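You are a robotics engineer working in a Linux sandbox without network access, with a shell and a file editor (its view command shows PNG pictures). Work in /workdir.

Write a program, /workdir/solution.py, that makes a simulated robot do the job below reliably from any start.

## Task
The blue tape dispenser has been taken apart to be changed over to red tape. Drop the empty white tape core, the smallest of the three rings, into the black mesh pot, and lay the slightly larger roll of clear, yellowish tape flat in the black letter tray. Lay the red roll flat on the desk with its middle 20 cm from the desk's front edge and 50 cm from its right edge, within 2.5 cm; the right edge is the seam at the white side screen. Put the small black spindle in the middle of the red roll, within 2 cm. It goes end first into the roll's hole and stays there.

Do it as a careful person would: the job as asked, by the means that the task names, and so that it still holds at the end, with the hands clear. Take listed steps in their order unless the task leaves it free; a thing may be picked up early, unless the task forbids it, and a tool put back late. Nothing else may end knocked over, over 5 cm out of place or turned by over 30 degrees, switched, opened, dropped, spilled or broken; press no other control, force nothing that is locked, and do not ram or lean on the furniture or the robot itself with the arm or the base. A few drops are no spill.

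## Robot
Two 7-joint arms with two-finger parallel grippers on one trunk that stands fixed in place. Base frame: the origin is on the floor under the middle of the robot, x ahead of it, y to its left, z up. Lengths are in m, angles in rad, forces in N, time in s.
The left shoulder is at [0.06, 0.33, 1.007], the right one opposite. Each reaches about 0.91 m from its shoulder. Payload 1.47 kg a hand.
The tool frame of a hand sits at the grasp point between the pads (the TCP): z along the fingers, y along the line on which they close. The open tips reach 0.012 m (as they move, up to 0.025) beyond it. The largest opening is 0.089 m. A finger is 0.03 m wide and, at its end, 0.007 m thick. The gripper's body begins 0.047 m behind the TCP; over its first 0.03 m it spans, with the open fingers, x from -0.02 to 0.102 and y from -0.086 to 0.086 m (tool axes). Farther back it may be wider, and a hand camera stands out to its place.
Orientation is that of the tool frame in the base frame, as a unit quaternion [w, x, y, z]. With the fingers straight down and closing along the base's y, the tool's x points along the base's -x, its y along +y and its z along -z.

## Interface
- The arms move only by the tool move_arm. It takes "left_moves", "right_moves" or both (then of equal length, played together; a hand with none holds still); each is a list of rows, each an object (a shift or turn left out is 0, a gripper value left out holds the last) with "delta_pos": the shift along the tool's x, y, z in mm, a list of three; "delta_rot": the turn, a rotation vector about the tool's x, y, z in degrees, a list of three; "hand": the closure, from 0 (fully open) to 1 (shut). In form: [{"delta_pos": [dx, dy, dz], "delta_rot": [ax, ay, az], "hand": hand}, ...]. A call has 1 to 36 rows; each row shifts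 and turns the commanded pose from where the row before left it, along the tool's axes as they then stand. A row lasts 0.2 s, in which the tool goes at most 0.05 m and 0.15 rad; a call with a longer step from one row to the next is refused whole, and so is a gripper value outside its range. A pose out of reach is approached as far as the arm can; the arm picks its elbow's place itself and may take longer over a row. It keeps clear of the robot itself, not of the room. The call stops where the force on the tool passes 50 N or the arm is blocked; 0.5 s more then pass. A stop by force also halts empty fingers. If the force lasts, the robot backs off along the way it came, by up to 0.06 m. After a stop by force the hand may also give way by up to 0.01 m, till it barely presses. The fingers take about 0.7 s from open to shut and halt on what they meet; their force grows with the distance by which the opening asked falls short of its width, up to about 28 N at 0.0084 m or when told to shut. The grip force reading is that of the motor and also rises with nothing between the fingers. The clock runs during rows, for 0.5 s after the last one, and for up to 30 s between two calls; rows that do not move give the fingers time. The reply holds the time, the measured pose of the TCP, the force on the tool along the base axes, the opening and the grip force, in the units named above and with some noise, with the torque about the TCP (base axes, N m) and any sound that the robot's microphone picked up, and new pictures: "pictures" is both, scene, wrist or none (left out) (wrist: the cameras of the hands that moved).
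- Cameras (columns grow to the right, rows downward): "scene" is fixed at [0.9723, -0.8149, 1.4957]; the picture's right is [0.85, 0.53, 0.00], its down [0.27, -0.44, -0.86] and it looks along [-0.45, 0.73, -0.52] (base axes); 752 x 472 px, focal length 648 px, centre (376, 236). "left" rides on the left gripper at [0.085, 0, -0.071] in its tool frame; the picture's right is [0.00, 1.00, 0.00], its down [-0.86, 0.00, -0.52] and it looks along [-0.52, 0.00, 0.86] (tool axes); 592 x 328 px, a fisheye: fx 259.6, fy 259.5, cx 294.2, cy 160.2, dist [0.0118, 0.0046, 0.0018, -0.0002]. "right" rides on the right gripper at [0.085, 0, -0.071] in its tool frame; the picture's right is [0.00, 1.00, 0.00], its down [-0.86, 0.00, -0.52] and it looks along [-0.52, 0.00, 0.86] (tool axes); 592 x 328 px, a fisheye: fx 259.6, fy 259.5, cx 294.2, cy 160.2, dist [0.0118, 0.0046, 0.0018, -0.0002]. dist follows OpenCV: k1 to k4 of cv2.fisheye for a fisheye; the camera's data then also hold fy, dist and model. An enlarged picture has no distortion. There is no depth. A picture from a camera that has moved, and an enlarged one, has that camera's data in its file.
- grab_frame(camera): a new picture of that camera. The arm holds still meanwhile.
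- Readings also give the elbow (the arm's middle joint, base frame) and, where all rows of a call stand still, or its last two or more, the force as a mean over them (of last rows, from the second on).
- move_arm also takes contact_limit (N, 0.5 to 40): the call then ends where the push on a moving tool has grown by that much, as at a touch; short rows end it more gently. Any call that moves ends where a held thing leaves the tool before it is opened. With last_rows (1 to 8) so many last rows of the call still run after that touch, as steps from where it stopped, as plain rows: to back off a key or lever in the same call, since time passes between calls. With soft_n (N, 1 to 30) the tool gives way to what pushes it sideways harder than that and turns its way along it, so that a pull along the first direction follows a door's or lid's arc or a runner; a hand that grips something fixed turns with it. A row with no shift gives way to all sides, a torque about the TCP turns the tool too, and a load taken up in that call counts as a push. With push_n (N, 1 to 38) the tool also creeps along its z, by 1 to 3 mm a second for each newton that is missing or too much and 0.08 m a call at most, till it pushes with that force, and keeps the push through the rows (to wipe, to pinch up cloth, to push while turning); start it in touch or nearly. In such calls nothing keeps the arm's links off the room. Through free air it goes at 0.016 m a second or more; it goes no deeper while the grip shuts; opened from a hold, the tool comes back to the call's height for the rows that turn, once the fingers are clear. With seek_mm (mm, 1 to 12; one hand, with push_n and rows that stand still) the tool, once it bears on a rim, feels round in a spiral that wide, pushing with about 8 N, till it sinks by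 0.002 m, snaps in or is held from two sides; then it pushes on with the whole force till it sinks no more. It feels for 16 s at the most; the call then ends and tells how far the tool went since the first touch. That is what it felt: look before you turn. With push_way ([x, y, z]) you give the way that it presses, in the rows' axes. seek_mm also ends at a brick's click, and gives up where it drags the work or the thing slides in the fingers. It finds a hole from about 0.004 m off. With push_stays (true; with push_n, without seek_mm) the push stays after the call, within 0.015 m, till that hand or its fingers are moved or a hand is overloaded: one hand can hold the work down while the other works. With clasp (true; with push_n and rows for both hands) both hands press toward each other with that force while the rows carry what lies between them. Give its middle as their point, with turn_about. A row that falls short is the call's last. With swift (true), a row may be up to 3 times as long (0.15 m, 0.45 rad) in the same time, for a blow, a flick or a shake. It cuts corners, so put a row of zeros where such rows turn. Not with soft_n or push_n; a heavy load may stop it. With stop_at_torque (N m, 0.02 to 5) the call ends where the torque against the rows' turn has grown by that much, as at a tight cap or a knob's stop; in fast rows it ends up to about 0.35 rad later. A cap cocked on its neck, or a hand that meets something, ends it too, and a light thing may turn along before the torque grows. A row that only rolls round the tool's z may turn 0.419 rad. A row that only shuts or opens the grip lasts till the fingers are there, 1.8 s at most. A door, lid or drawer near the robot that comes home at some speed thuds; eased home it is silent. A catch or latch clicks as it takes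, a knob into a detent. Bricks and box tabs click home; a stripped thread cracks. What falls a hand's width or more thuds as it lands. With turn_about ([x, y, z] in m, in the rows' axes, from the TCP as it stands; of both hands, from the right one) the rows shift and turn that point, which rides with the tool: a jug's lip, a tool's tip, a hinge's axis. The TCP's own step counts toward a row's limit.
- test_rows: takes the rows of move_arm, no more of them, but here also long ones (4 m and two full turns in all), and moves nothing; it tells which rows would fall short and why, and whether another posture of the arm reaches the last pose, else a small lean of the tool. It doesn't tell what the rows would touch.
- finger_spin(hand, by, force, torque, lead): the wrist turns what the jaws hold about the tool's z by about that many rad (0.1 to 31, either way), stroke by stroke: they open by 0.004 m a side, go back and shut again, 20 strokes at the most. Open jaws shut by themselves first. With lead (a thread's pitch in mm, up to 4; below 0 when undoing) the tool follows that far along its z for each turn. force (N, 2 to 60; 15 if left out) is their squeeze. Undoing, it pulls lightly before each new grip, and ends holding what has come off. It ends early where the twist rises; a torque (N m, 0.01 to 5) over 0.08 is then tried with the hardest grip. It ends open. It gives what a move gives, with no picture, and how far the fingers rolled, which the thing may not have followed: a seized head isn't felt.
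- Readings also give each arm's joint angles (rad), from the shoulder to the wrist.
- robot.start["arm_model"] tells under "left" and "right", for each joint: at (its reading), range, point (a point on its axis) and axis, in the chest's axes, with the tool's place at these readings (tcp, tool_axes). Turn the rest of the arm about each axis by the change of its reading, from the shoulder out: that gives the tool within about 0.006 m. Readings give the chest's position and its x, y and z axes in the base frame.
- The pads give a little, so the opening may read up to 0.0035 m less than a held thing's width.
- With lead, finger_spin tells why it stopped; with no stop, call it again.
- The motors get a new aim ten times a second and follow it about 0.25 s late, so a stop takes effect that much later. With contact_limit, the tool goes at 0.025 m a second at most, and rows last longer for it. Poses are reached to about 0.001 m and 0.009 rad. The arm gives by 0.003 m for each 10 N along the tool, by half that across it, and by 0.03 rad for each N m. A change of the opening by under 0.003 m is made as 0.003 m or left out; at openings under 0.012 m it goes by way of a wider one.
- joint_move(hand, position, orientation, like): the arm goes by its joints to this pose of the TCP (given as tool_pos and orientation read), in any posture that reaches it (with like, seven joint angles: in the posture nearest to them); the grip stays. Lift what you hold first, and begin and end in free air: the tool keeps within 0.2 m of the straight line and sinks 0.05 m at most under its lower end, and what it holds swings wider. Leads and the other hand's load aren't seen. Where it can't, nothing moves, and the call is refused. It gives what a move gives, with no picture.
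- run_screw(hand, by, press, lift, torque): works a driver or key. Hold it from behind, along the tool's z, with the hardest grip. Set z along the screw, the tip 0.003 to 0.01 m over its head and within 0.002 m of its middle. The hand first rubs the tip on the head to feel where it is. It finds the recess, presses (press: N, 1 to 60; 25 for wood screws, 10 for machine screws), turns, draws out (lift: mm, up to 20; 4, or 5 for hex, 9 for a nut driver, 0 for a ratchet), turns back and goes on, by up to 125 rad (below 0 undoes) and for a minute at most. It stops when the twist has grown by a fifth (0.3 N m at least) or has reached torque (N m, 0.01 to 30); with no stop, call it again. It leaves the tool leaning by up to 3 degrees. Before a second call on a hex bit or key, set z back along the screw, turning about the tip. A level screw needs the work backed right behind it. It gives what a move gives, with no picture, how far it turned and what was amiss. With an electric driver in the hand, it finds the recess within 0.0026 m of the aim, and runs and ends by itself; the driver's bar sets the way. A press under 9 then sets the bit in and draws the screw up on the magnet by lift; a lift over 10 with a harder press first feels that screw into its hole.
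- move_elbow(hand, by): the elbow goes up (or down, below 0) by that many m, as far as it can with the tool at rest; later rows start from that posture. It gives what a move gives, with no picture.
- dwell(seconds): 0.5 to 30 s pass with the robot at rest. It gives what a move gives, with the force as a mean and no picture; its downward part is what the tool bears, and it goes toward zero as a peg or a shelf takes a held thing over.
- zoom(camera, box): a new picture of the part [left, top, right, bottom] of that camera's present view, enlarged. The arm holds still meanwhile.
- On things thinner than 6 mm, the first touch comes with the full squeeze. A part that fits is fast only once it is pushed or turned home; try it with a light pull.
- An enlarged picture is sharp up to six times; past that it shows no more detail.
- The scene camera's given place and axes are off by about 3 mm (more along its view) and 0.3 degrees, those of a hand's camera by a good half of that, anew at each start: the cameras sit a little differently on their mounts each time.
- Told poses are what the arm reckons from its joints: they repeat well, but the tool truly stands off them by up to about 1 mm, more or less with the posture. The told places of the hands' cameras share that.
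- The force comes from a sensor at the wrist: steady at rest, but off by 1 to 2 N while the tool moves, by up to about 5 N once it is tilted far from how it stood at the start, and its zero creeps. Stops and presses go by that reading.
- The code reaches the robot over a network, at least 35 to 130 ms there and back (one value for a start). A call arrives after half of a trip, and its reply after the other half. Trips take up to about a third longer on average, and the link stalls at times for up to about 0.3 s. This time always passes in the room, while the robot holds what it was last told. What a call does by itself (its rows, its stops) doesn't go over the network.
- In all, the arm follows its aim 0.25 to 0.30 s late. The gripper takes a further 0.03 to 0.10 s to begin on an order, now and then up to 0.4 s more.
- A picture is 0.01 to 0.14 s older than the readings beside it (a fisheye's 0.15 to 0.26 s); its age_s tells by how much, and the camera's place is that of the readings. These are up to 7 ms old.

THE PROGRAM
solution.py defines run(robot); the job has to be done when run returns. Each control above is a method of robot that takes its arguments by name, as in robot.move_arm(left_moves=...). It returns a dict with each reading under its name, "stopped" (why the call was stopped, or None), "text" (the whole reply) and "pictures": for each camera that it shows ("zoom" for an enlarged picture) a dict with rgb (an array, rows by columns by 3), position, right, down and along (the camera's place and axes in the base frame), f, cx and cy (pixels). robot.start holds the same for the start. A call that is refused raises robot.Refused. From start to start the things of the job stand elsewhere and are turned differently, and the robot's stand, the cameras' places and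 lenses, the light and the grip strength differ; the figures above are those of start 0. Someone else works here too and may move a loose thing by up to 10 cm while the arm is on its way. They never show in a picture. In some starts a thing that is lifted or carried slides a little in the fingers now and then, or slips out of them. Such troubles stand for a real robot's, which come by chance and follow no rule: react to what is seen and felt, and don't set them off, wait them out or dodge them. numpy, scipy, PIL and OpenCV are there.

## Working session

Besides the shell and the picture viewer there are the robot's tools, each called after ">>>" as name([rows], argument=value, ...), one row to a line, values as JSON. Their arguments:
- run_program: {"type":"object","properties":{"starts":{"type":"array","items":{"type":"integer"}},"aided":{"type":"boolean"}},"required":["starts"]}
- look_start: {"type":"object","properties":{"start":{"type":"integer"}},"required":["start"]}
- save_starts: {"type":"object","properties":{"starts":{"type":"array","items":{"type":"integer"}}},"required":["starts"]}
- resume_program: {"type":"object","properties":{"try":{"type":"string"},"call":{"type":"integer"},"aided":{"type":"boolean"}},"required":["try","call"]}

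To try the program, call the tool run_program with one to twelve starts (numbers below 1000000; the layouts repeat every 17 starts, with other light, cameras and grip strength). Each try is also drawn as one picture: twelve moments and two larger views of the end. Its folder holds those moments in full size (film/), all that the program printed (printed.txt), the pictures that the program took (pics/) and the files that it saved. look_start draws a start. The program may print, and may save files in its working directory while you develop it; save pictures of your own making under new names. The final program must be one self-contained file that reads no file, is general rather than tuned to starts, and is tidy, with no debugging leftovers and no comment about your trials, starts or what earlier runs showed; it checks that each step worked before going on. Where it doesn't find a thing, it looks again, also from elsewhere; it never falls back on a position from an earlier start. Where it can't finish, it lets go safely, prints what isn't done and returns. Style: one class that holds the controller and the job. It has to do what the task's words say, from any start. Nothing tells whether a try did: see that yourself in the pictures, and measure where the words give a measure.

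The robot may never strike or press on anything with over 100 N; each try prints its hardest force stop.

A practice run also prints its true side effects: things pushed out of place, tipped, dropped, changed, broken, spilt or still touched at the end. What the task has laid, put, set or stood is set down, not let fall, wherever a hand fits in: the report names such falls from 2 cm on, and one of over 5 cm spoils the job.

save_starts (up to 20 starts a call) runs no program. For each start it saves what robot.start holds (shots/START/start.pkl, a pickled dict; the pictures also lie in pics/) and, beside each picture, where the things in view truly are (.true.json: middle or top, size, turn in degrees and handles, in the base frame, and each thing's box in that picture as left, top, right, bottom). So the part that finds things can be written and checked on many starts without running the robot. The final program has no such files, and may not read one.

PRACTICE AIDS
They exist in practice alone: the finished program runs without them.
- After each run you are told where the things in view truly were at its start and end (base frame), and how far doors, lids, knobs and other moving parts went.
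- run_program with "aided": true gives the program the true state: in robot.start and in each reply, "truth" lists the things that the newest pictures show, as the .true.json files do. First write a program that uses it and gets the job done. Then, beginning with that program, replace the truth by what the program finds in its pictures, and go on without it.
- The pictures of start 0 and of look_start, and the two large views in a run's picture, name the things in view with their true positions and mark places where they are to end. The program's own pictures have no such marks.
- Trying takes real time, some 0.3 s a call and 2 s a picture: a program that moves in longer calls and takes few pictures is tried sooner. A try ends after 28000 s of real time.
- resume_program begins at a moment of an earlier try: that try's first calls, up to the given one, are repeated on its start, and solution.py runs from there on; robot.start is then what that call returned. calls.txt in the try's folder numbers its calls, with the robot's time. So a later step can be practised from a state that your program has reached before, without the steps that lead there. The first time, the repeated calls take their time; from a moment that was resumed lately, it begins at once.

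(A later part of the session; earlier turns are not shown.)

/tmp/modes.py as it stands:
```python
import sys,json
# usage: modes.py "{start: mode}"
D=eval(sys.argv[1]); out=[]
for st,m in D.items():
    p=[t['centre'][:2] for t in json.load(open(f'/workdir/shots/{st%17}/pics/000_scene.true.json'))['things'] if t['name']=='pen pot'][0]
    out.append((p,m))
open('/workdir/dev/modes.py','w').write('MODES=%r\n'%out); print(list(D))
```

```bash
cd /workdir; sed -n 300,580p dev/p3_act.py
```

```text
    def note_pot(self, hand):
        """Takes note of the pot if a hand's camera shows it at or near its last place."""
        views = [self.frame_view(hand)]
        pot, score = max(self.fit(views, self.pot_edges, self.pot, (1, 1), (0.004, 0.002), 0.4),
                         self.find_pot(views, self.pot, 0.12), key=lambda fit: fit[1])
        if score > 0.3:
            self.pot = pot
        return score > 0.3

    def look_into_pot(self):
        """Takes note of the core if it lies in the pot or, once dropped, shows there light on the dark bottom."""
        view = self.inspect(self.pot, 0.0)
        if not self.note_ring(view, "core", self.pot, 0.025) and "core" in self.lifted:
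            grey = self.sample(view, "grey", self.plan_grid(self.pot, 0.025, 0.001, DESK + RING_HEIGHT))
            if np.ptp(np.percentile(np.nan_to_num(grey), (20, 95))) > 0.6:
                self.places["core"] = np.array([*self.pot, DESK + RING_HEIGHT])

    def look_at(self, hand, name, half):
        """Looks for a thing within half of where it was last seen; gives how far off that it is."""
        before = self.places[name]
        view = self.zoom_view(hand, before, 2 * half + 0.06)
        if not (self.note_spindle(view, before, half) if name == "spindle" else self.note_ring(view, name, before, half)):
            raise RuntimeError(f"the {name} is no longer where it was")
        return self.apart(before, self.places[name])

    def survey(self, shift):
        """Looks over the whole desk and finds everything anew."""
        frames, tiles = [], []
        for hand, stations in STATIONS.items():
            for x, y in np.array(stations) + shift:
                self.look_down(hand, x, y)
                frames.append(self.frame_view(hand))
                tiles.append(self.zoom_view(hand, np.array([*frames[-1]["position"][:2], DESK]), 0.42))
            self.calibrate(hand, frames[-len(stations):], tiles[-len(stations):])
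        self.survey_furniture(frames, tiles)
        self.places = {}
        rings = [ring for tile in tiles for ring in self.find_rings(tile, tile["position"], 0.22)]
        for _, name, middle in sorted(rings, key=lambda ring: -ring[0]):
            if name and all(self.apart(middle, place) > 0.025 for place in self.places.values()):
                self.places.setdefault(name, middle)
        if "core" not in self.places:
            self.look_into_pot()
        self.survey_spindle(tiles)
        self.clutter = self.find_clutter(frames)

    def survey_furniture(self, frames, tiles):
        self.front = self.front or self.find_front(tiles)
        if self.front is None:
            raise RuntimeError("the desk's front edge is not to be seen")
        middle = self.desk_point(0.25, 0.05)
        tray, score = self.find_tray(frames, middle, 0.55)
        if score < 0.35:
            raise RuntimeError("the tray is not to be seen")
        self.tray = tray
        pot, score = self.find_pot(frames, middle, 0.6)
        if score < 0.22:
            raise RuntimeError("the pot is not to be seen")
        self.pot = pot
        self.seam = self.seam or self.find_seam(frames + tiles)
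        if self.seam is None:
            raise RuntimeError("the desk's right edge is not to be seen")

    def survey_spindle(self, tiles):
        """Takes a close look at the small dark things and at the red roll, the likeliest first."""
        spots = [spot[:2] for tile in tiles
                 for spot in self.find_spindles(tile, tile["position"], 0.22, (ON_PIN, LYING))]
        if "red" in self.places:
            spots.append((0.45, self.places["red"]))
        seen = []
        for _, middle in sorted(spots, key=lambda spot: -spot[0]):
            if len(seen) < 5 and all(self.apart(middle, other) > 0.02 for other in seen):
                seen.append(middle)
                if self.note_spindle(self.inspect(middle, 0.13), middle, 0.03):
                    return

    # ---------------------------------------------------------------- the job

    def in_place(self, name):
        if name not in self.places:
            return False
        place = self.places[name]
        if name == "core":
            return self.in_pot(place)
        if name == "clear":
            return self.in_tray(place)
        if name == "red":
            return self.apart(place, self.goal()) < 0.016 and not self.in_tray(place)
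        return self.spindle_in_roll() and place[2] < DESK + SPINDLE_HALF + 0.0025

    def is_done(self, name):
        """A roll that fell into its place is laid anew, if a hand can get at it."""
        fell = name in ("clear", "red") and name in self.lifted
        return self.in_place(name) and not (fell and self.plan(name, False))

    def approach(self, name, aside):
        """Brings a hand close over a thing, planning anew while the looks on the way show a change."""
        for _ in range(4):
            plan = self.plan(name, aside)
            if plan is None:
                raise RuntimeError(f"there is no way to move the {name}")
            hand, inside, pose, _ = plan
            self.use(hand)
            self.failed_grips.append((hand, pose))
            self.travel(hand, self.raised(pose, HOVER))
            pot, axis = self.pot, self.spindle_axis
            self.note_pot(hand)
            moved = max(self.look_at(hand, name, 0.13), self.apart(pot, self.pot))
            if moved < 0.01 and abs(axis @ self.spindle_axis) > 0.97:
                self.jaws(hand, WIDTH[name] + 0.018)
                near = self.raised(self.pose_holding(self.places[name], inside, *pose[3:]), 0.035)
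                self.go(hand, near, step=0.005, contact_limit=5)
                if self.look_at(hand, name, 0.02) < 0.008:
                    return plan
            self.failed_grips.pop()
        raise RuntimeError(f"the {name} does not stay in one place")

    def take(self, name, aside):
        """Grips a thing; gives the hand, the thing's place in it and the pose for letting it go."""
        hand, inside, pose, put = self.approach(name, aside)
        pose = self.pose_holding(self.places[name], inside, *pose[3:])
        self.go(hand, self.raised(pose, 0.025), pose, close=0.0007, step=0.004, contact_limit=4)
        self.carried = hand, name, inside, pose
        self.jaws(hand, 0.0)
        self.check_grip(hand, name)
        self.failed_grips.pop()
        self.lifted.add(name)
        return hand, inside, put

    def lay(self, hand, name, inside, pose):
        """Carries the held thing to a pose, sets it down and lets it go."""
        self.carry(hand, name, inside, self.raised(pose, LOWEST_CARRY))
        if self.touch_down(hand, pose) > 0.0105:
            raise RuntimeError(f"something is in the way under the {name}")
        self.check_grip(hand, name)
        self.release(hand, name)
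        self.lifted.discard(name)

    def drop_core(self):
        hand, inside, put = self.take("core", False)
        height = 0.05
        for _ in range(5):
            aim = self.pot
            self.carry(hand, "core", inside, self.raised(put, height))
            if not self.note_pot(hand):
                raise RuntimeError("the pot is no longer where it was")
            steady = self.apart(aim, self.pot) < 0.008
            if steady and height == 0:
                self.release(hand, "core")
                del self.places["core"]
                self.look_into_pot()
                return
            option = self.best_put(hand, "core", inside, put[4], False)
            if option is None:
                break
            put, height = option[1], 0 if steady else 0.05
        raise RuntimeError("the hand does not get over the pot")

    def move_thing(self, name, aside):
        """Takes a thing to its target or, if aside, to a free place, and looks at it there."""
        hand, inside, put = self.take(name, aside)
        together = ("red", "spindle") if name == "red" and self.spindle_in_roll() else (name,)
        self.lay(hand, name, inside, put)
        shift = put[:3] + self.axes(put) @ inside - self.places[name]
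        for moved in together:
            self.places[moved] = self.places[moved] + shift
        self.look_at(hand, name, 0.04)

    def behind(self, seat):
        """A pose near the seat from which the camera sees the roll past the held spindle."""
        cloud = self.hand_cloud(WIDTH["spindle"])
        for back, height in ((0.04, 0.03), (0.035, 0.045), (0.025, 0.06), (0.015, 0.075), (0.0, 0.09)):
            pose = self.raised(seat, height)
            pose[:3] -= back * self.level(seat[3])
            if self.clearance(pose[:3] + cloud @ self.axes(pose).T, ("spindle", "red")).min() > 0.01:
                break
        return pose

    def seat_pose(self, hand, inside):
        """Looks at the held spindle and at the roll; gives the pose that seats it, and its place in the hand."""
        place, axes = self.frame(hand)
        view = self.zoom_view(hand, (place + axes @ inside + self.places["red"]) / 2, 0.1)
        score, middle, axis = self.find_held_spindle(view, inside)
        inside = axes.T @ (middle - place)
        if score < 0.5:
            raise RuntimeError("the spindle is not to be seen in the hand")
        if not self.note_ring(view, "red", self.places["red"], 0.015) or not self.in_place("red"):
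            raise RuntimeError("the red roll is no longer where it was")
        upright = Rotation.align_vectors([UP], [axis])[0] * Rotation.from_matrix(axes)
        heading, pitch, roll = upright.as_euler("ZYX")
        seat = self.pose_holding(self.targets("spindle")[0][0], inside, heading, -pitch, self.wrap(roll - np.pi))
        return seat, inside

    def push_home(self, hand, seat):
        """Presses the spindle down and, if it sinks to its seat, lets go and looks at it."""
        self.call("move_arm", **{hand + "_moves": [{"delta_pos": [0, 0, 0]}] * 10}, push_n=14,
                  push_way=(self.frame(hand)[1].T @ -UP).tolist())
        if self.pose(hand)[2] - seat[2] > 0.0045:
            return False
        self.move(hand, self.raised(self.pose(hand), 0.007), step=0.002)
        self.release(hand, "spindle")
        self.places["spindle"] = self.targets("spindle")[0][0]
        self.look_at(hand, "spindle", 0.02)
        return True

    def insert_spindle(self):
        hand, inside, seat = self.take("spindle", False)
        if self.spindle_in_roll() and self.push_home(hand, seat):
            return
        for _ in range(5):
            self.carry(hand, "spindle", inside, self.behind(seat), ("red",))
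            before = seat
            seat, inside = self.seat_pose(hand, inside)
            if self.apart(before, seat) > 0.01 or np.abs(before - seat)[4:].max() > 0.1:
                continue
            self.go(hand, self.raised(seat, 0.025), self.raised(seat, 0.012), close=0.0003, step=0.005, contact_limit=4)
            height = self.touch_down(hand, seat)
            self.check_grip(hand, "spindle")
            if height < 0.0068 and self.push_home(hand, seat):
                return
        raise RuntimeError("the spindle does not go into the roll")

    def do_step(self, name):
        if name not in self.places:
            raise RuntimeError(f"the {name} is not to be seen")
        if name == "red" and "spindle" in self.places and not self.spindle_in_roll():
            if self.apart(self.places["spindle"], self.goal()) < 0.045:
                self.move_thing("spindle", aside=True)
        if name == "spindle" and self.spindle_tilt() > 0.9 or self.plan(name, False) is None:
            self.move_thing(name, aside=True)
        if name == "core":
            self.drop_core()
        elif name == "spindle":
            self.insert_spindle()
        else:
            self.move_thing(name, aside=False)
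        if not self.in_place(name):
            raise RuntimeError(f"the {name} is not to be seen in its place")

    def put_back(self):
        """Sets down whatever a hand still holds: where it came from if possible, else where the hand is."""
        if self.carried is None:
            return
        hand, name, inside, origin = self.carried
        try:
            self.check_grip(hand, name)
            self.lay(hand, name, inside, origin)
        except (RuntimeError, self.robot.Refused):
            if self.gap(hand) > 0.01:
                pose = self.pose(hand)
                self.move(hand, self.raised(pose, DESK - pose[2]), step=0.005, contact_limit=3)
            self.release(hand, name)

    def attempt(self, action, *arguments):
        """Tells whether an action went through."""
        try:
            action(*arguments)
        except (RuntimeError, self.robot.Refused) as trouble:
            print(f"Trouble: {trouble}.")
            return False
        return True

    def run(self):
        """Surveys the desk and does the open steps in their order, till a survey shows that none is left."""
        undone = list(STEPS)
        for shift in itertools.islice(itertools.cycle(STATION_SHIFTS), ROUNDS):
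            if not self.attempt(self.survey, shift):
                continue
            undone = [name for name in STEPS if not self.is_done(name)]
            if not undone:
                break
            while undone and self.attempt(self.do_step, undone[0]):
                undone.pop(0)
            self.attempt(self.put_back)
        for hand in SIDE:
            self.attempt(self.park, hand)
        print("Not done: " + "; ".join(STEPS[name] for name in undone) + "." if undone else "All four steps are done.")


def run(robot):
    TapeChangeover(robot).run()
```

```bash
cd /workdir; cat dev/debug.py; echo ------; cat dev/fault.py; echo ------; cat dev/off.py; echo -----; cat dev/util.py; sed -n 1,30p dev/p2_see.py
```

```text
# ======== development wrapper (not part of the final program) ========
import json, time
NAMES={'core':'empty tape core','clear':'clear tape roll','red':'red marking tape','spindle':'tape spindle','pot':'pen pot','tray':'letter tray','dispenser':'tape dispenser','eraser':'eraser','desk':'middle desk'}
class Abort(BaseException): pass
class Dev(TapeChangeover):
    def __init__(s,robot):
        s.log=[]; s.T={}; s.n=0; s.t0=time.time(); s.f=open('trace.txt','w'); s.tag=''
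        super().__init__(robot); s.note(robot.start)
    def say(s,*a): print('%.0f'%s.state['t'],*a,file=s.f,flush=True)
    def note(s,r):
        for t in r.get('truth') or []: s.T[t['name']]=t
    def call(s,control,**kw):
        s.n+=1
        if s.n>MAXCALLS or time.time()-s.t0>MAXTIME: raise Abort()
        try: r=super().call(control,**kw)
        except s.robot.Refused as e:
            s.say('REFUSED',control,str(e)[:200]); raise
        s.note(r)
        if r.get('stopped'): s.say('  stopped',s.n,str(r['stopped'])[:150])
        for line in r['text'].split('\n'):
            if 'sound' in line or 'heard' in line: s.say('  SOUND',line[:150])
        return r
    def develop(s,picture,hand):
        d={k:(v.tolist() if isinstance(v,np.ndarray) else v) for k,v in picture.items() if k!='rgb'}
        import sys
        tag='/'.join(sys._getframe(i).f_code.co_name for i in(2,3))
        d.update(tag=tag,hand=hand,truth={k:s.T[v] for k,v in NAMES.items() if v in s.T},tool=s.frame(hand)[0].tolist(),R=s.frame(hand)[1].tolist(),gap=s.gap(hand),shift=s.shifts[hand].tolist(),t=s.state['t'],n=s.n,
                 places={k:v.tolist() for k,v in s.places.items()},world=[None if v is None else np.array(v).tolist() for v in(s.front,s.seam,s.tray,s.pot)])
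        s.log.append(d); json.dump(s.log,open('log.json','w'))
        return super().develop(picture,hand)
def short(v):
    if isinstance(v,np.ndarray): return str(np.round(v,4).tolist())
    if isinstance(v,(float,np.floating)): return '%.4f'%v
    if isinstance(v,(list,tuple)): return '('+' '.join(short(x) for x in v[:5])+')'
    if isinstance(v,dict): return 'view' if 'rgb' in v else '{'+' '.join(k+':'+short(x) for k,x in v.items())+'}'
    return 'fn' if callable(v) else str(v)
def traced(name):
    f=getattr(TapeChangeover,name)
    def g(s,*a,**k):
        quiet=name.startswith('find_') and sys._getframe(1).f_code.co_name.startswith(('<','survey')) and name in('find_rings','find_spindles')
        try: r=f(s,*a,**k)
        except RuntimeError as e:
            s.say(name,'RAISED',e); raise
        if not quiet: s.say('#%d p%d'%(s.n,len(s.log)),name,short([x for x in a if not isinstance(x,(dict,list))]),'->',short(r))
        if name=='survey': s.say('   ',short(s.places),short(s.spindle_axis),short(s.shifts))
        if name in('take','push_home','carry','touch_down'):
            h=r[0] if name=='take' else a[0]; s.say('    gap',s.gap(h),short(s.pose(h)),s.state[h+'_contact_force'],s.state[h+'_joint angles'])
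        return r
    setattr(Dev,name,g)
import sys
for n in 'survey find_tray find_pot find_seam find_front find_rings find_spindles find_held_spindle find_spindle_in_roll take carry touch_down look_at seat_pose push_home put_back do_step note_pot look_into_pot'.split():
    if hasattr(TapeChangeover,n): traced(n)
MAXCALLS,MAXTIME=700,1500
def run(robot):
    try: Dev(robot).run()
    except Abort: print('ABORTED by guard')
------

# ======== fault injection (development only): which fault is chosen by the core's true start place ========
class Fault(Dev):
    fired=False; mode=None
    def drop_at(s,hand,name,inside,end,share,extra,gap):
        start=s.pose(hand); mid=start+(np.array(end)-start)*share; mid[3:]=start[3:]; mid[2]=max(start[2],end[2])+extra
        s.go(hand,s.raised(start,mid[2]-start[2]),mid,step=0.02)
        s.say('FAULT drop',name,short(mid)); s.jaws(hand,gap); s.jaws(hand,0.0)
    def carry(s,hand,name,inside,end,into=()):
        m=s.mode
        if not s.fired and m[0]=='drop' and m[1]==name:
            s.fired=True
            if len(m)>4:
                p=s.pose(hand); s.go(hand,s.raised(p,.04)); p=s.pose(hand); p[4]+=m[4]; s.go(hand,p)
            s.drop_at(hand,name,inside,end,m[2],m[3],WIDTH[name]+0.006)
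        if not s.fired and m[0]=='tip' and m[1]==name:
            s.fired=True; p=s.pose(hand); s.go(hand,s.raised(p,.04)); mid=p[:3]+s.axes(p)@inside
            q=s.pose_holding(mid+[*m[3],.03],inside,p[3],p[4]+m[2]); s.go(hand,q); s.move(hand,s.raised(q,-.04),step=.004,contact_limit=2)
            s.say('FAULT tip',short(s.pose(hand))); s.jaws(hand,WIDTH[name]+.008); s.move(hand,s.raised(s.pose(hand),.04)); s.jaws(hand,0.0)
        return super().carry(hand,name,inside,end,into)
    def seat_pose(s,hand,inside):
        seat,inside=super().seat_pose(hand,inside)
        if not s.fired and s.mode[0] in('offset','offsetpush'):
            s.fired=True; s.say('FAULT offset'); seat=seat+np.array([*s.mode[1],0,0,0,0]); s.lie=s.mode[0]=='offsetpush'
        return seat,inside
    lie=False
    def touch_down(s,hand,pose):
        h=super().touch_down(hand,pose)
        if s.lie: s.lie=False; return 0.005
        if not s.fired and s.mode[0]=='ribs' and s.carried[1]=='spindle':
            s.fired=True; s.say('FAULT ribs')
            s.call('move_arm',**{hand+'_moves':[{'delta_pos':[0,0,0]}]*5},push_n=s.mode[1],push_way=(s.frame(hand)[1].T@-UP).tolist()); return 0.0072
        return h
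    def push_home(s,hand,seat):
        if not s.fired and s.mode[0]=='letgo':
            s.fired=True; s.say('FAULT letgo'); s.jaws(hand,.032); s.release(hand,'spindle'); raise RuntimeError('fault')
        return super().push_home(hand,seat)
    def survey(s,shift):
        super().survey(shift)
        if not s.fired and s.mode[0]=='belief':
            s.fired=True; d=np.array([*s.mode[2],0]); n=s.mode[1]; s.say('FAULT belief')
            if n=='pot': s.pot=s.pot+d[:2]
            elif n=='tray': s.tray=s.tray+d
            else: s.places[n]=s.places[n]+d
def run(robot):
    j=Fault(robot); core=np.array([t['centre'][:2] for t in robot.start['truth'] if t['name']=='pen pot'][0])
    j.mode=min(MODES,key=lambda m:np.linalg.norm(core-m[0]))[1]; print('mode',j.mode)
    try: j.run()
    except Abort: print('ABORTED by guard')
------
import sys,types,pickle,time,importlib
sys.path.insert(0,'/workdir/dev')
from util import *
from scipy.spatial.transform import Rotation
src=''.join(open('/workdir/dev/'+f).read() for f in ['p1_head.py','p2_see.py','p3_act.py'] if glob.glob('/workdir/dev/'+f))
M=types.ModuleType('M'); exec(compile(src,'solution','exec'),M.__dict__)
class FR: start=pickle.load(open('/workdir/shots/0/start.pkl','rb'))
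def job(): return M.TapeChangeover(FR)
def setstate(j,l):
    h=l['hand']; x,y,z,w=Rotation.from_matrix(l['R']).as_quat()
    j.state.update({h+'_tool_pos':l['tool'],h+'_orientation':[w,x,y,z],h+'_finger_gap':l['gap']})
def view(j,l):
    setstate(j,l); return j.develop(cam(l),l['hand'])
def tr(l,n): t=l['truth'][n]; return np.array(t.get('centre',t.get('top')))
def surveyviews(j,L):
    W,T=[view(j,l) for l in [l for l in L if l['tag']=='wide'][:8]],[view(j,l) for l in [l for l in L if l['tag']=='tile'][:8]]
    j.calibrate('left',W[:4],T[:4]); j.calibrate('right',W[4:],T[4:])
    return W,T
def caljob(d):
    f='/tmp/cal_'+d.split('/')[-1]+'.pkl'; j=job(); L=runpics(d)
    if not glob.glob(f): surveyviews(j,L); pickle.dump(j.shifts,open(f,'wb'))
    j.shifts=pickle.load(open(f,'rb')); return j,L
def draw(j,v,edges,g=.5,k=1):
    im=cv2.resize(gam(v['rgb'],g),None,fx=k,fy=k,interpolation=cv2.INTER_CUBIC)
    for P,_,_ in edges:
        for u in (j.project(v,P)+.5)*k-.5: cv2.circle(im,(int(round(u[0])),int(round(u[1]))),1,(0,255,0),-1)
    return im
def world(j,l):
    desk=tr(l,'desk'); j.front=(desk[0]-.29,0); j.seam=desk[1]-.54; j.tray=np.array([*tr(l,'tray')[:2],np.radians(l['truth']['tray']['yaw'])]); j.pot=tr(l,'pot')[:2]
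np.set_printoptions(precision=2,suppress=True,linewidth=170)
LONG={'empty tape core':'core','clear tape roll':'clear','red marking tape':'red','tape spindle':'spindle','pen pot':'pot','letter tray':'tray','tape dispenser':'dispenser','eraser':'eraser','middle desk':'desk'}
def layout(d):
    n=int(d.split('start')[-1])%17; th={}
    for c in ['scene','left','right']:
        for t in json.load(open(f'/workdir/shots/{n}/pics/000_{c}.true.json'))['things']:
            if t['name'] in LONG: th.setdefault(LONG[t['name']],np.array(t.get('centre',t.get('top'))))
    return th
def ownjob(d):
    """job with the world and the camera shifts that an unaided run found"""
    L=runpics(d); j=job(); l=[l for l in L if l['world'][1] is not None][0]
    j.front,j.seam,j.tray,j.pot=[np.array(w) for w in l['world']]
    j.shifts={x['hand']:np.array(x['shift']) for x in L}
    return j,L
OWN=sorted(glob.glob('/workdir/runs/011_*')+glob.glob('/workdir/runs/012_*'))
-----
import json,cv2,numpy as np,sys
sys.path.insert(0,'/workdir/dev')
from base import *
def load(f):
    c=json.load(open(f.replace('.png','.json')))
    c={k:(np.array(v) if isinstance(v,list) else v) for k,v in c.items()}
    c['rgb']=cv2.imread(f)[...,::-1].copy()
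    return c
def ortho(c,x0,x1,y0,y1,z,res):
    X,Y=np.meshgrid(np.arange(x0,x1,res),np.arange(y0,y1,res),indexing='ij')
    P=np.stack([X,Y,np.full_like(X,z)],-1)
    uv=proj(c,P).astype(np.float32)
    return cv2.remap(c['rgb'],uv[...,0],uv[...,1],cv2.INTER_LINEAR)
def save(f,im): cv2.imwrite(f,im[...,::-1] if im.ndim==3 else im)
import glob
def runpics(d):
    log=json.load(open(d+'/log.json')); fs=[f for f in sorted(glob.glob(d+'/pics/*.png'),key=lambda f:int(f.split('/')[-1].split('_')[0])) if not f.split('/')[-1].startswith('000')]
    assert len(fs)==len(log),(len(fs),len(log))
    for l,f in zip(log,fs): l['file']=f
    return log
def cam(l):
    c={k:(np.array(v) if isinstance(v,list) and k!='world' else v) for k,v in l.items()}
    c['rgb']=cv2.imread(l['file'])[...,::-1].copy(); return c
def sheet(ims,cols,size,f='/tmp/a.png',labels=None):
    rows=(len(ims)+cols-1)//cols; out=np.zeros((rows*size[1],cols*size[0],3),np.uint8)
    for i,a in enumerate(ims):
        if a.ndim==2: a=np.dstack([a]*3)
        a=cv2.resize(a,size,interpolation=cv2.INTER_AREA)
        if labels: cv2.putText(a,str(labels[i]),(3,14),0,0.45,(255,255,0))
        out[i//cols*size[1]:(i//cols+1)*size[1],i%cols*size[0]:(i%cols+1)*size[0]]=a
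    save(f,out)
RUNS=['runs/005_start0']+sorted(glob.glob('/workdir/runs/009_*'))+sorted(glob.glob('/workdir/runs/010_*'))
def gam(a,g=.5): return (255*(a/255.)**g).astype(np.uint8)
    # ---------------------------------------------------------------- fitting outlines

    def circle(self, centre, radius, axis=UP, count=72):
        """Points on a circle, its tangents there, and the ways outward."""
        first = self.unit(np.cross(axis, [0.6, 0.8, 0.0]) + 1e-9 * UP)
        second = np.cross(axis, first)
        angles = np.linspace(0, 2 * np.pi, count, endpoint=False)[:, None]
        outward = np.cos(angles) * first + np.sin(angles) * second
        return centre + radius * outward, np.cos(angles) * second - np.sin(angles) * first, outward

    def segment(self, start, end, outward, count):
        """Points on a straight edge, in the same form as a circle's."""
        points = np.linspace(start, end, count + 2)[1:-1]
        return points, np.tile(self.unit(end - start), (count, 1)), np.tile(outward, (count, 1))

    def finger_edges(self, view, shift):
        """The outline of the fingers' ends, as seen by a camera that is shifted on its mount."""
        place, axes, gap = view["hand"]
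        inner, outer, tip = gap / 2, gap / 2 + 0.0078, self.fingertip(gap) - 0.0007
        lines = np.array([((0.0145, inner + 0.0025, tip), (0.0145, outer - 0.001, tip), (1, 0, 1)),
                          ((0.012, inner, tip - 0.0005), (-0.012, inner, tip - 0.0005), (0, -1, 0)),
                          ((-0.014, inner, tip - 0.004), (-0.014, inner, tip - 0.030), (0, -1, 0)),
                          ((0.0145, outer, tip - 0.002), (0.0145, outer, tip - 0.016), (0, 1, 0))])
        origin = place - axes @ shift
        return [self.segment(origin + start, origin + end, outward, 10)
                for start, end, outward in np.vstack([lines, lines * [1, -1, 1]]) @ axes.T]

    def ring_edges(self, view, top, axis=UP):
        """The two white walls on a ring's upper face. An edge's third part points to its bright side."""
        edges = []
```

```bash
cd /workdir; cat dev/modes.py | cut -c1-900; cut -c1-260 runs/014_start3010/trace.txt | sed -n 1,110p
```

```text
MODES=[([0.57, 0.295], ('tip', 'spindle', 0.97, (0, 0))), ([0.558, 0.278], ('tip', 'spindle', 0.97, (0.03, 0))), ([0.477, 0.254], ('tip', 'spindle', 0.6, (0, 0))), ([0.598, 0.441], ('drop', 'clear', 0.6, 0.02)), ([0.686, 0.48], ('drop', 'clear', 1.0, 0.0)), ([0.715, 0.454], ('drop', 'red', 0.5, 0.08, 0.6)), ([0.491, 0.25], ('belief', 'tray', (0.06, 0.07))), ([0.751, 0.505], ('letgo',))]
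24 #26 p16 find_front () -> (0.4000 0.0000)
24 #26 p16 find_tray ([0.65, 0.05, 0.75] 0.5500) -> ([0.5384, -0.3407, 0.3518] 0.8349)
24 #26 p16 find_pot ([0.65, 0.05, 0.75] 0.6000) -> ([0.4777, 0.2559] 0.4344)
24 #26 p16 find_seam () -> -0.5090
39 #29 p17 find_rings ([0.7273, 0.1391, 0.756] 0.0200) -> ((0.9989 red [0.7274, 0.1372, 0.756]))
39 #29 p17 find_spindle_in_roll ([0.7274, 0.1372, 0.756]) -> (0.0000 [0.7539, 0.1395, 0.8593] [-0.7667, 0.1037, 0.6336])
39 #29 p17 find_spindles ([0.7273, 0.1391, 0.756] 0.0300 ((0.0000 0.0150) (0.0000 0.0105) (0.4500 0.0146) (1.5708 0.0118))) -> ()
45 #32 p18 find_spindles ([0.6117, -0.1598, 0.7618] 0.0300 ((0.0000 0.0150) (0.0000 0.0105) (0.4500 0.0146) (1.5708 0.0118))) -> ()
49 #35 p19 find_spindles ([0.8983, 0.3708, 0.7618] 0.0300 ((0.0000 0.0150) (0.0000 0.0105) (0.4500 0.0146) (1.5708 0.0118))) -> ((0.2563 [0.9598, 0.3325, 0.7618] [0.1669, 0.986, 0.0]) (0.2563 [0.9598, 0.3325, 0.7618] [-0.1669, -0.986, 0.0]) (0.1685 [0.8747, 0.
56 #38 p20 find_spindles ([0.6458, -0.2581, 0.7618] 0.0300 ((0.0000 0.0150) (0.0000 0.0105) (0.4500 0.0146) (1.5708 0.0118))) -> ()
57 #40 p21 find_spindles ([0.6353, -0.2294, 0.7618] 0.0300 ((0.0000 0.0150) (0.0000 0.0105) (0.4500 0.0146) (1.5708 0.0118))) -> ()
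57 #40 p21 survey ((0.0000 0.0000)) -> None
57     {core:[0.6359, -0.0121, 0.756] clear:[0.801, -0.121, 0.756] red:[0.7274, 0.1372, 0.756]} [0.0, 0.0, 1.0] {left:[-0.0001, 0.0002, 0.0015] right:[-0.0004, 0.0007, -0.0013]}
67 #44 p22 find_pot ([0.4777, 0.2559] 0.1200) -> ([0.4695, 0.264] 0.1621)
67 #44 p22 note_pot (left) -> False
67 #45 p23 find_rings ([0.6359, -0.0121, 0.756] 0.1300) -> ((0.8787 core [0.6378, -0.0119, 0.756]))
67 #45 p23 look_at (left core 0.1300) -> 0.0019
74 #48 p24 find_rings ([0.6378, -0.0119, 0.756] 0.0200) -> ((0.8643 core [0.6381, -0.0122, 0.756]))
74 #48 p24 look_at (left core 0.0200) -> 0.0004
80 #51 p24 take (core False) -> (left [0.0, 0.0, 0.0199] [0.4777, 0.2559, 0.8739, -0.1755, 0.0, 0.0])
80     gap 0.0343 [0.638, -0.0125, 0.7756, -0.5302, -0.0053, -0.0035] [0.1, -0.4, 0.3] [0.525, 0.93, 0.012, 1.204, -0.009, 1.014, 0.007]
86 #52 p24 carry (left core [0.0, 0.0, 0.0199] [0.4777, 0.2559, 0.9239, -0.1755, 0.0, 0.0] ()) -> None
86     gap 0.0343 [0.4781, 0.2566, 0.9235, -0.1842, 0.0042, -0.0016] [0.0, -0.4, 0.4] [0.307, -0.101, -0.131, 2.285, -0.016, 0.955, 0.002]
86 #53 p25 find_pot ([0.4777, 0.2559] 0.1200) -> ([0.4833, 0.2536] 0.2898)
86 #53 p25 note_pot (left) -> True
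91 #55 p25 carry (left core [0.0, 0.0, 0.0199] [0.4764, 0.255, 0.8739, -0.1782, 0.0, 0.0] ()) -> None
91     gap 0.0343 [0.4764, 0.2552, 0.8731, -0.1743, 0.0022, -0.0018] [0.2, -0.4, 0.1] [0.305, -0.023, -0.127, 2.358, -0.002, 0.803, 0.005]
91 #56 p26 find_pot ([0.4764, 0.255] 0.1200) -> ([0.4761, 0.2553] 0.3827)
91 #56 p26 note_pot (left) -> True
101 #63 p27 find_rings ([0.4761, 0.2553] 0.0250) -> ((0.9989 core [0.4752, 0.256, 0.76]))
101 #63 p27 look_into_pot () -> None
101 #63 p27 do_step (core) -> None
110 #67 p28 find_pot ([0.4761, 0.2553] 0.1200) -> ([0.4839, 0.2514] 0.1764)
110 #67 p28 note_pot (right) -> False
110 #68 p29 find_rings ([0.801, -0.121, 0.756] 0.1300) -> ((0.9770 clear [0.8016, -0.1218, 0.756]))
110 #68 p29 look_at (right clear 0.1300) -> 0.0011
117 #71 p30 find_rings ([0.8016, -0.1218, 0.756] 0.0200) -> ((0.9297 clear [0.8019, -0.1217, 0.756]))
117 #71 p30 look_at (right clear 0.0200) -> 0.0003
122 #73 p30 take (clear False) -> (right [-0.007, 0.0, 0.0228] [0.5355, -0.3406, 0.7836, -0.0223, 0.4189, 0.0])
122     gap 0.0422 [0.7992, -0.1222, 0.7792, 0.2754, 0.4166, -0.0029] [-0.1, 0.0, 0.1] [0.264, 1.019, 0.016, 1.19, -0.028, 0.517, 0.017]
133 #76 p30 carry (right clear [-0.007, 0.0, 0.0228] [0.5355, -0.3406, 0.8186, -0.0223, 0.4189, 0.0] ()) -> None
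133     gap 0.0422 [0.5347, -0.3395, 0.8189, -0.0303, 0.4211, -0.0017] [0.0, 0.1, 0.0] [0.079, 0.129, -0.089, 2.576, 0.028, 0.017, -0.007]
138   stopped 78 stopped in row 13 (right hand): the force on the tool changed by as much as was asked; the commanded pose now lies on the row's line, as far along as 
138 #78 p30 touch_down (right [0.5355, -0.3406, 0.7836, -0.0223, 0.4189, 0.0]) -> -0.0006
138     gap 0.0422 [0.5354, -0.34, 0.783, -0.0222, 0.4191, -0.0014] [-0.1, 0.4, 0.4] [-0.003, 0.25, -0.003, 2.567, 0.07, -0.096, -0.056]
144 #82 p31 find_rings ([0.5384, -0.3407, 0.76] 0.0400) -> ((0.9969 clear [0.5379, -0.34, 0.76]))
144 #82 p31 look_at (right clear 0.0400) -> 0.0007
144 #82 p31 do_step (clear) -> None
155 #88 p32 find_pot ([0.4761, 0.2553] 0.1200) -> ([0.4847, 0.2526] 0.1544)
155 #88 p32 note_pot (left) -> False
155 #89 p33 find_rings ([0.7274, 0.1372, 0.756] 0.1300) -> ((0.9304 red [0.7277, 0.1373, 0.756]))
155 #89 p33 look_at (left red 0.1300) -> 0.0003
163 #92 p34 find_rings ([0.7277, 0.1373, 0.756] 0.0200) -> ((0.9965 red [0.728, 0.137, 0.756]))
163 #92 p34 look_at (left red 0.0200) -> 0.0004
169 #95 p34 take (red False) -> (left [0.0003, 0.0, 0.0209] [0.5973, -0.0073, 0.7766, -0.5606, 0.1396, 0.0])
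169     gap 0.0465 [0.7249, 0.1374, 0.776, -0.2821, 0.1404, 0.0078] [-0.2, -0.5, 0.1] [0.274, 0.89, 0.014, 1.318, -0.026, 0.792, 0.016]
173 #96 p34 carry (left red [0.0003, 0.0, 0.0209] [0.5973, -0.0073, 0.8116, -0.5606, 0.1396, 0.0] ()) -> None
173     gap 0.0465 [0.5975, -0.0075, 0.8119, -0.5581, 0.1391, -0.006] [-0.4, -0.3, -0.3] [0.468, 0.637, 0.108, 1.653, -0.087, 0.717, 0.054]
178   stopped 98 stopped in row 13 (left hand): the force on the tool changed by as much as was asked; the commanded pose now lies on the row's line, as far along as t
178 #98 p34 touch_down (left [0.5973, -0.0073, 0.7766, -0.5606, 0.1396, 0.0]) -> -0.0006
178     gap 0.0465 [0.597, -0.0075, 0.776, -0.5606, 0.1388, 0.0025] [-0.1, -0.5, 0.6] [0.48, 0.7, 0.094, 1.662, -0.105, 0.648, 0.07]
184 #102 p35 find_rings ([0.6, -0.009, 0.756] 0.0400) -> ((0.9983 red [0.5992, -0.0082, 0.756]))
184 #102 p35 look_at (left red 0.0400) -> 0.0012
184 #102 p35 do_step (red) -> None
184 do_step RAISED the spindle is not to be seen
184 #102 p35 put_back () -> None
209 #129 p51 find_tray ([0.65, 0.05, 0.75] 0.5500) -> ([0.5384, -0.3408, 0.3524] 0.8929)
209 #129 p51 find_pot ([0.65, 0.05, 0.75] 0.6000) -> ([0.4772, 0.253] 0.4141)
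220 #132 p52 find_rings ([0.4772, 0.253] 0.0250) -> ((0.9991 core [0.4753, 0.2555, 0.76]))
220 #132 p52 look_into_pot () -> None
232 #135 p53 find_rings ([0.5973, -0.0089, 0.756] 0.0200) -> ((0.9997 red [0.5981, -0.0083, 0.756]))
232 #135 p53 find_spindle_in_roll ([0.5981, -0.0083, 0.756]) -> (0.0000 [0.6253, -0.0113, 0.8483] [-0.6385, -0.4071, 0.6531])
232 #135 p53 find_spindles ([0.5973, -0.0089, 0.756] 0.0300 ((0.0000 0.0150) (0.0000 0.0105) (0.4500 0.0146) (1.5708 0.0118))) -> ()
239 #138 p54 find_spindles ([0.5229, 0.1788, 0.765] 0.0300 ((0.0000 0.0150) (0.0000 0.0105) (0.4500 0.0146) (1.5708 0.0118))) -> ((0.5988 [0.5212, 0.1786, 0.7605] [0.0, 0.0, 1.0]) (0.5884 [0.5229, 0.1786, 0.765] [0.0, 0.0, 1.0]) (0.3974 [0.5252, 0.179, 0.7646]
239 #138 p54 survey ((0.0400 -0.0700)) -> None
239     {red:[0.5981, -0.0083, 0.756] clear:[0.537, -0.3403, 0.76] core:[0.4753, 0.2555, 0.76] spindle:[0.5212, 0.1786, 0.765]} [0.0, 0.0, 1.0] {left:[0.0, 0.0006, 0.0015] right:[-0.0011, 0.0008, -0.0011]}
248 #141 p55 find_pot ([0.4772, 0.253] 0.1200) -> ([0.4793, 0.25] 0.6920)
248 #141 p55 note_pot (left) -> True
248 #142 p56 find_spindles ([0.5212, 0.1786, 0.765] 0.1300 ((0.0000 0.0150) (0.0000 0.0105) (0.4500 0.0146) (1.5708 0.0118))) -> ((0.6389 [0.5227, 0.1794, 0.7605] [0.0, 0.0, 1.0]) (0.6336 [0.394, 0.0845, 0.7618] [-0.0009, 1.0, 0.0]) (0.6336 [0.394, 0.0845, 0.7
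248 #142 p56 look_at (left spindle 0.1300) -> 0.0017
259 #145 p57 find_spindles ([0.5227, 0.1794, 0.765] 0.0200 ((0.0000 0.0150) (0.0000 0.0105) (0.4500 0.0146) (1.5708 0.0118))) -> ((0.6840 [0.5231, 0.177, 0.765] [0.0, 0.0, 1.0]) (0.5926 [0.5219, 0.1801, 0.7605] [0.0, 0.0, 1.0]) (0.4083 [0.5226, 0.1804, 0.7646]
259 #145 p57 look_at (left spindle 0.0200) -> 0.0025
266 #147 p57 take (spindle False) -> (left [0.0, 0.0, 0.0234] [0.5981, -0.0083, 0.7884, -0.5612, 0.0, 0.0])
266     gap 0.0238 [0.5236, 0.1766, 0.7883, -1.191, 0.0017, 0.0011] [-0.1, -0.2, -0.1] [0.295, 0.34, 0.024, 2.169, -0.01, 0.63, -0.864]
272   stopped 151 stopped in row 2 (left hand): the force on the tool changed by as much as was asked; the commanded pose now lies on the row's line, as far along as th
272 FAULT tip [0.5204, 0.1874, 0.8189, -1.1904, 0.5936, 0.0073]
283 carry RAISED the spindle is not in the hand
283 do_step RAISED the spindle is not in the hand
288 #159 p57 put_back () -> None
316 #186 p73 find_tray ([0.65, 0.05, 0.75] 0.5500) -> ([0.5378, -0.3409, 0.3473] 0.8739)
316 #186 p73 find_pot ([0.65, 0.05, 0.75] 0.6000) -> ([0.4753, 0.257] 0.4172)
336 #189 p74 find_spindles ([0.5736, 0.0822, 0.7618] 0.0300 ((0.0000 0.0150) (0.0000 0.0105) (0.4500 0.0146) (1.5708 0.0118))) -> ((0.3886 [0.5749, 0.0841, 0.7618] [0.7936, 0.6084, 0.0]) (0.3886 [0.5749, 0.0841, 0.7618] [-0.7936, -0.6084, 0.0]) (0.2335 [0.5747
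342 #192 p75 find_rings ([0.5968, -0.0078, 0.756] 0.0200) -> ((0.9997 red [0.5982, -0.0073, 0.756]))
342 #192 p75 find_spindle_in_roll ([0.5982, -0.0073, 0.756]) -> (0.2543 [0.5961, -0.0089, 0.7787] [-0.6338, -0.1533, 0.7581])
342 #192 p75 find_spindles ([0.5968, -0.0078, 0.756] 0.0300 ((0.0000 0.0150) (0.0000 0.0105) (0.4500 0.0146) (1.5708 0.0118))) -> ()
349 #195 p76 find_spindles ([0.8769, 0.4571, 0.7618] 0.0300 ((0.0000 0.0150) (0.0000 0.0105) (0.4500 0.0146) (1.5708 0.0118))) -> ((0.1735 [0.8728, 0.4138, 0.7618] [-0.9833, 0.182, 0.0]) (0.1735 [0.8728, 0.4138, 0.7618] [0.9833, -0.182, 0.0]) (0.1220 [0.8734, 
353 #197 p77 find_spindles ([0.8661, 0.4217, 0.7618] 0.0300 ((0.0000 0.0150) (0.0000 0.0105) (0.4500 0.0146) (1.5708 0.0118))) -> ((0.2667 [0.8761, 0.3861, 0.7618] [0.9329, 0.3601, 0.0]) (0.2667 [0.8761, 0.3861, 0.7618] [-0.9329, -0.3601, 0.0]) (0.1759 [0.8713
358 #199 p78 find_spindles ([0.9067, 0.5695, 0.7618] 0.0300 ((0.0000 0.0150) (0.0000 0.0105) (0.4500 0.0146) (1.5708 0.0118))) -> ((0.1873 [0.9371, 0.6325, 0.7618] [0.0053, 1.0, 0.0]) (0.1873 [0.9371, 0.6325, 0.7618] [-0.0053, -1.0, 0.0]) (0.1488 [0.9368, 0.63
358 #199 p78 survey ((-0.0500 0.1000)) -> None
358     {red:[0.5982, -0.0073, 0.756] clear:[0.5367, -0.3395, 0.76] core:[0.474, 0.2593, 0.76]} [0.0, 0.0, 1.0] {left:[-0.0002, 0.0003, 0.0018] right:[-0.0008, 0.001, -0.0013]}
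358 do_step RAISED the spindle is not to be seen
358 #199 p78 put_back () -> None
384 #224 p94 find_tray ([0.65, 0.05, 0.75] 0.5500) -> ([0.5386, -0.3411, 0.3509] 0.8567)
384 #224 p94 find_pot ([0.65, 0.05, 0.75] 0.6000) -> ([0.4756, 0.2588] 0.3742)
405 #227 p95 find_spindles ([0.5731, 0.0819, 0.7618] 0.0300 ((0.0000 0.0150) (0.0000 0.0105) (0.4500 0.0146) (1.5708 0.0118))) -> ((0.3673 [0.5749, 0.0837, 0.7618] [0.7947, 0.607, 0.0]) (0.3673 [0.5749, 0.0837, 0.7618] [-0.7947, -0.607, 0.0]) (0.2371 [0.5748, 
408 #229 p96 find_spindles ([0.8792, 0.3726, 0.7618] 0.0300 ((0.0000 0.0150) (0.0000 0.0105) (0.4500 0.0146) (1.5708 0.0118))) -> ((0.1918 [0.8788, 0.3937, 0.7618] [0.8771, 0.4803, 0.0]) (0.1918 [0.8788, 0.3937, 0.7618] [-0.8771, -0.4803, 0.0]) (0.1228 [0.8748
416 #232 p97 find_rings ([0.5995, -0.0085, 0.756] 0.0200) -> ((0.9997 red [0.5986, -0.0091, 0.756]))
416 #232 p97 find_spindle_in_roll ([0.5986, -0.0091, 0.756]) -> (0.0000 [0.6263, -0.0109, 0.8493] [-0.6958, -0.2458, 0.6748])
416 #232 p97 find_spindles ([0.5995, -0.0085, 0.756] 0.0300 ((0.0000 0.0150) (0.0000 0.0105) (0.4500 0.0146) (1.5708 0.0118))) -> ()
418 #234 p98 find_spindles ([0.9991, -0.3025, 0.7618] 0.0300 ((0.0000 0.0150) (0.0000 0.0105) (0.4500 0.0146) (1.5708 0.0118))) -> ((0.5092 [1.0021, -0.3052, 0.7618] [0.0147, 0.9999, 0.0]) (0.5092 [1.0021, -0.3052, 0.7618] [-0.0147, -0.9999, 0.0]) (0.3258 [1.0
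```

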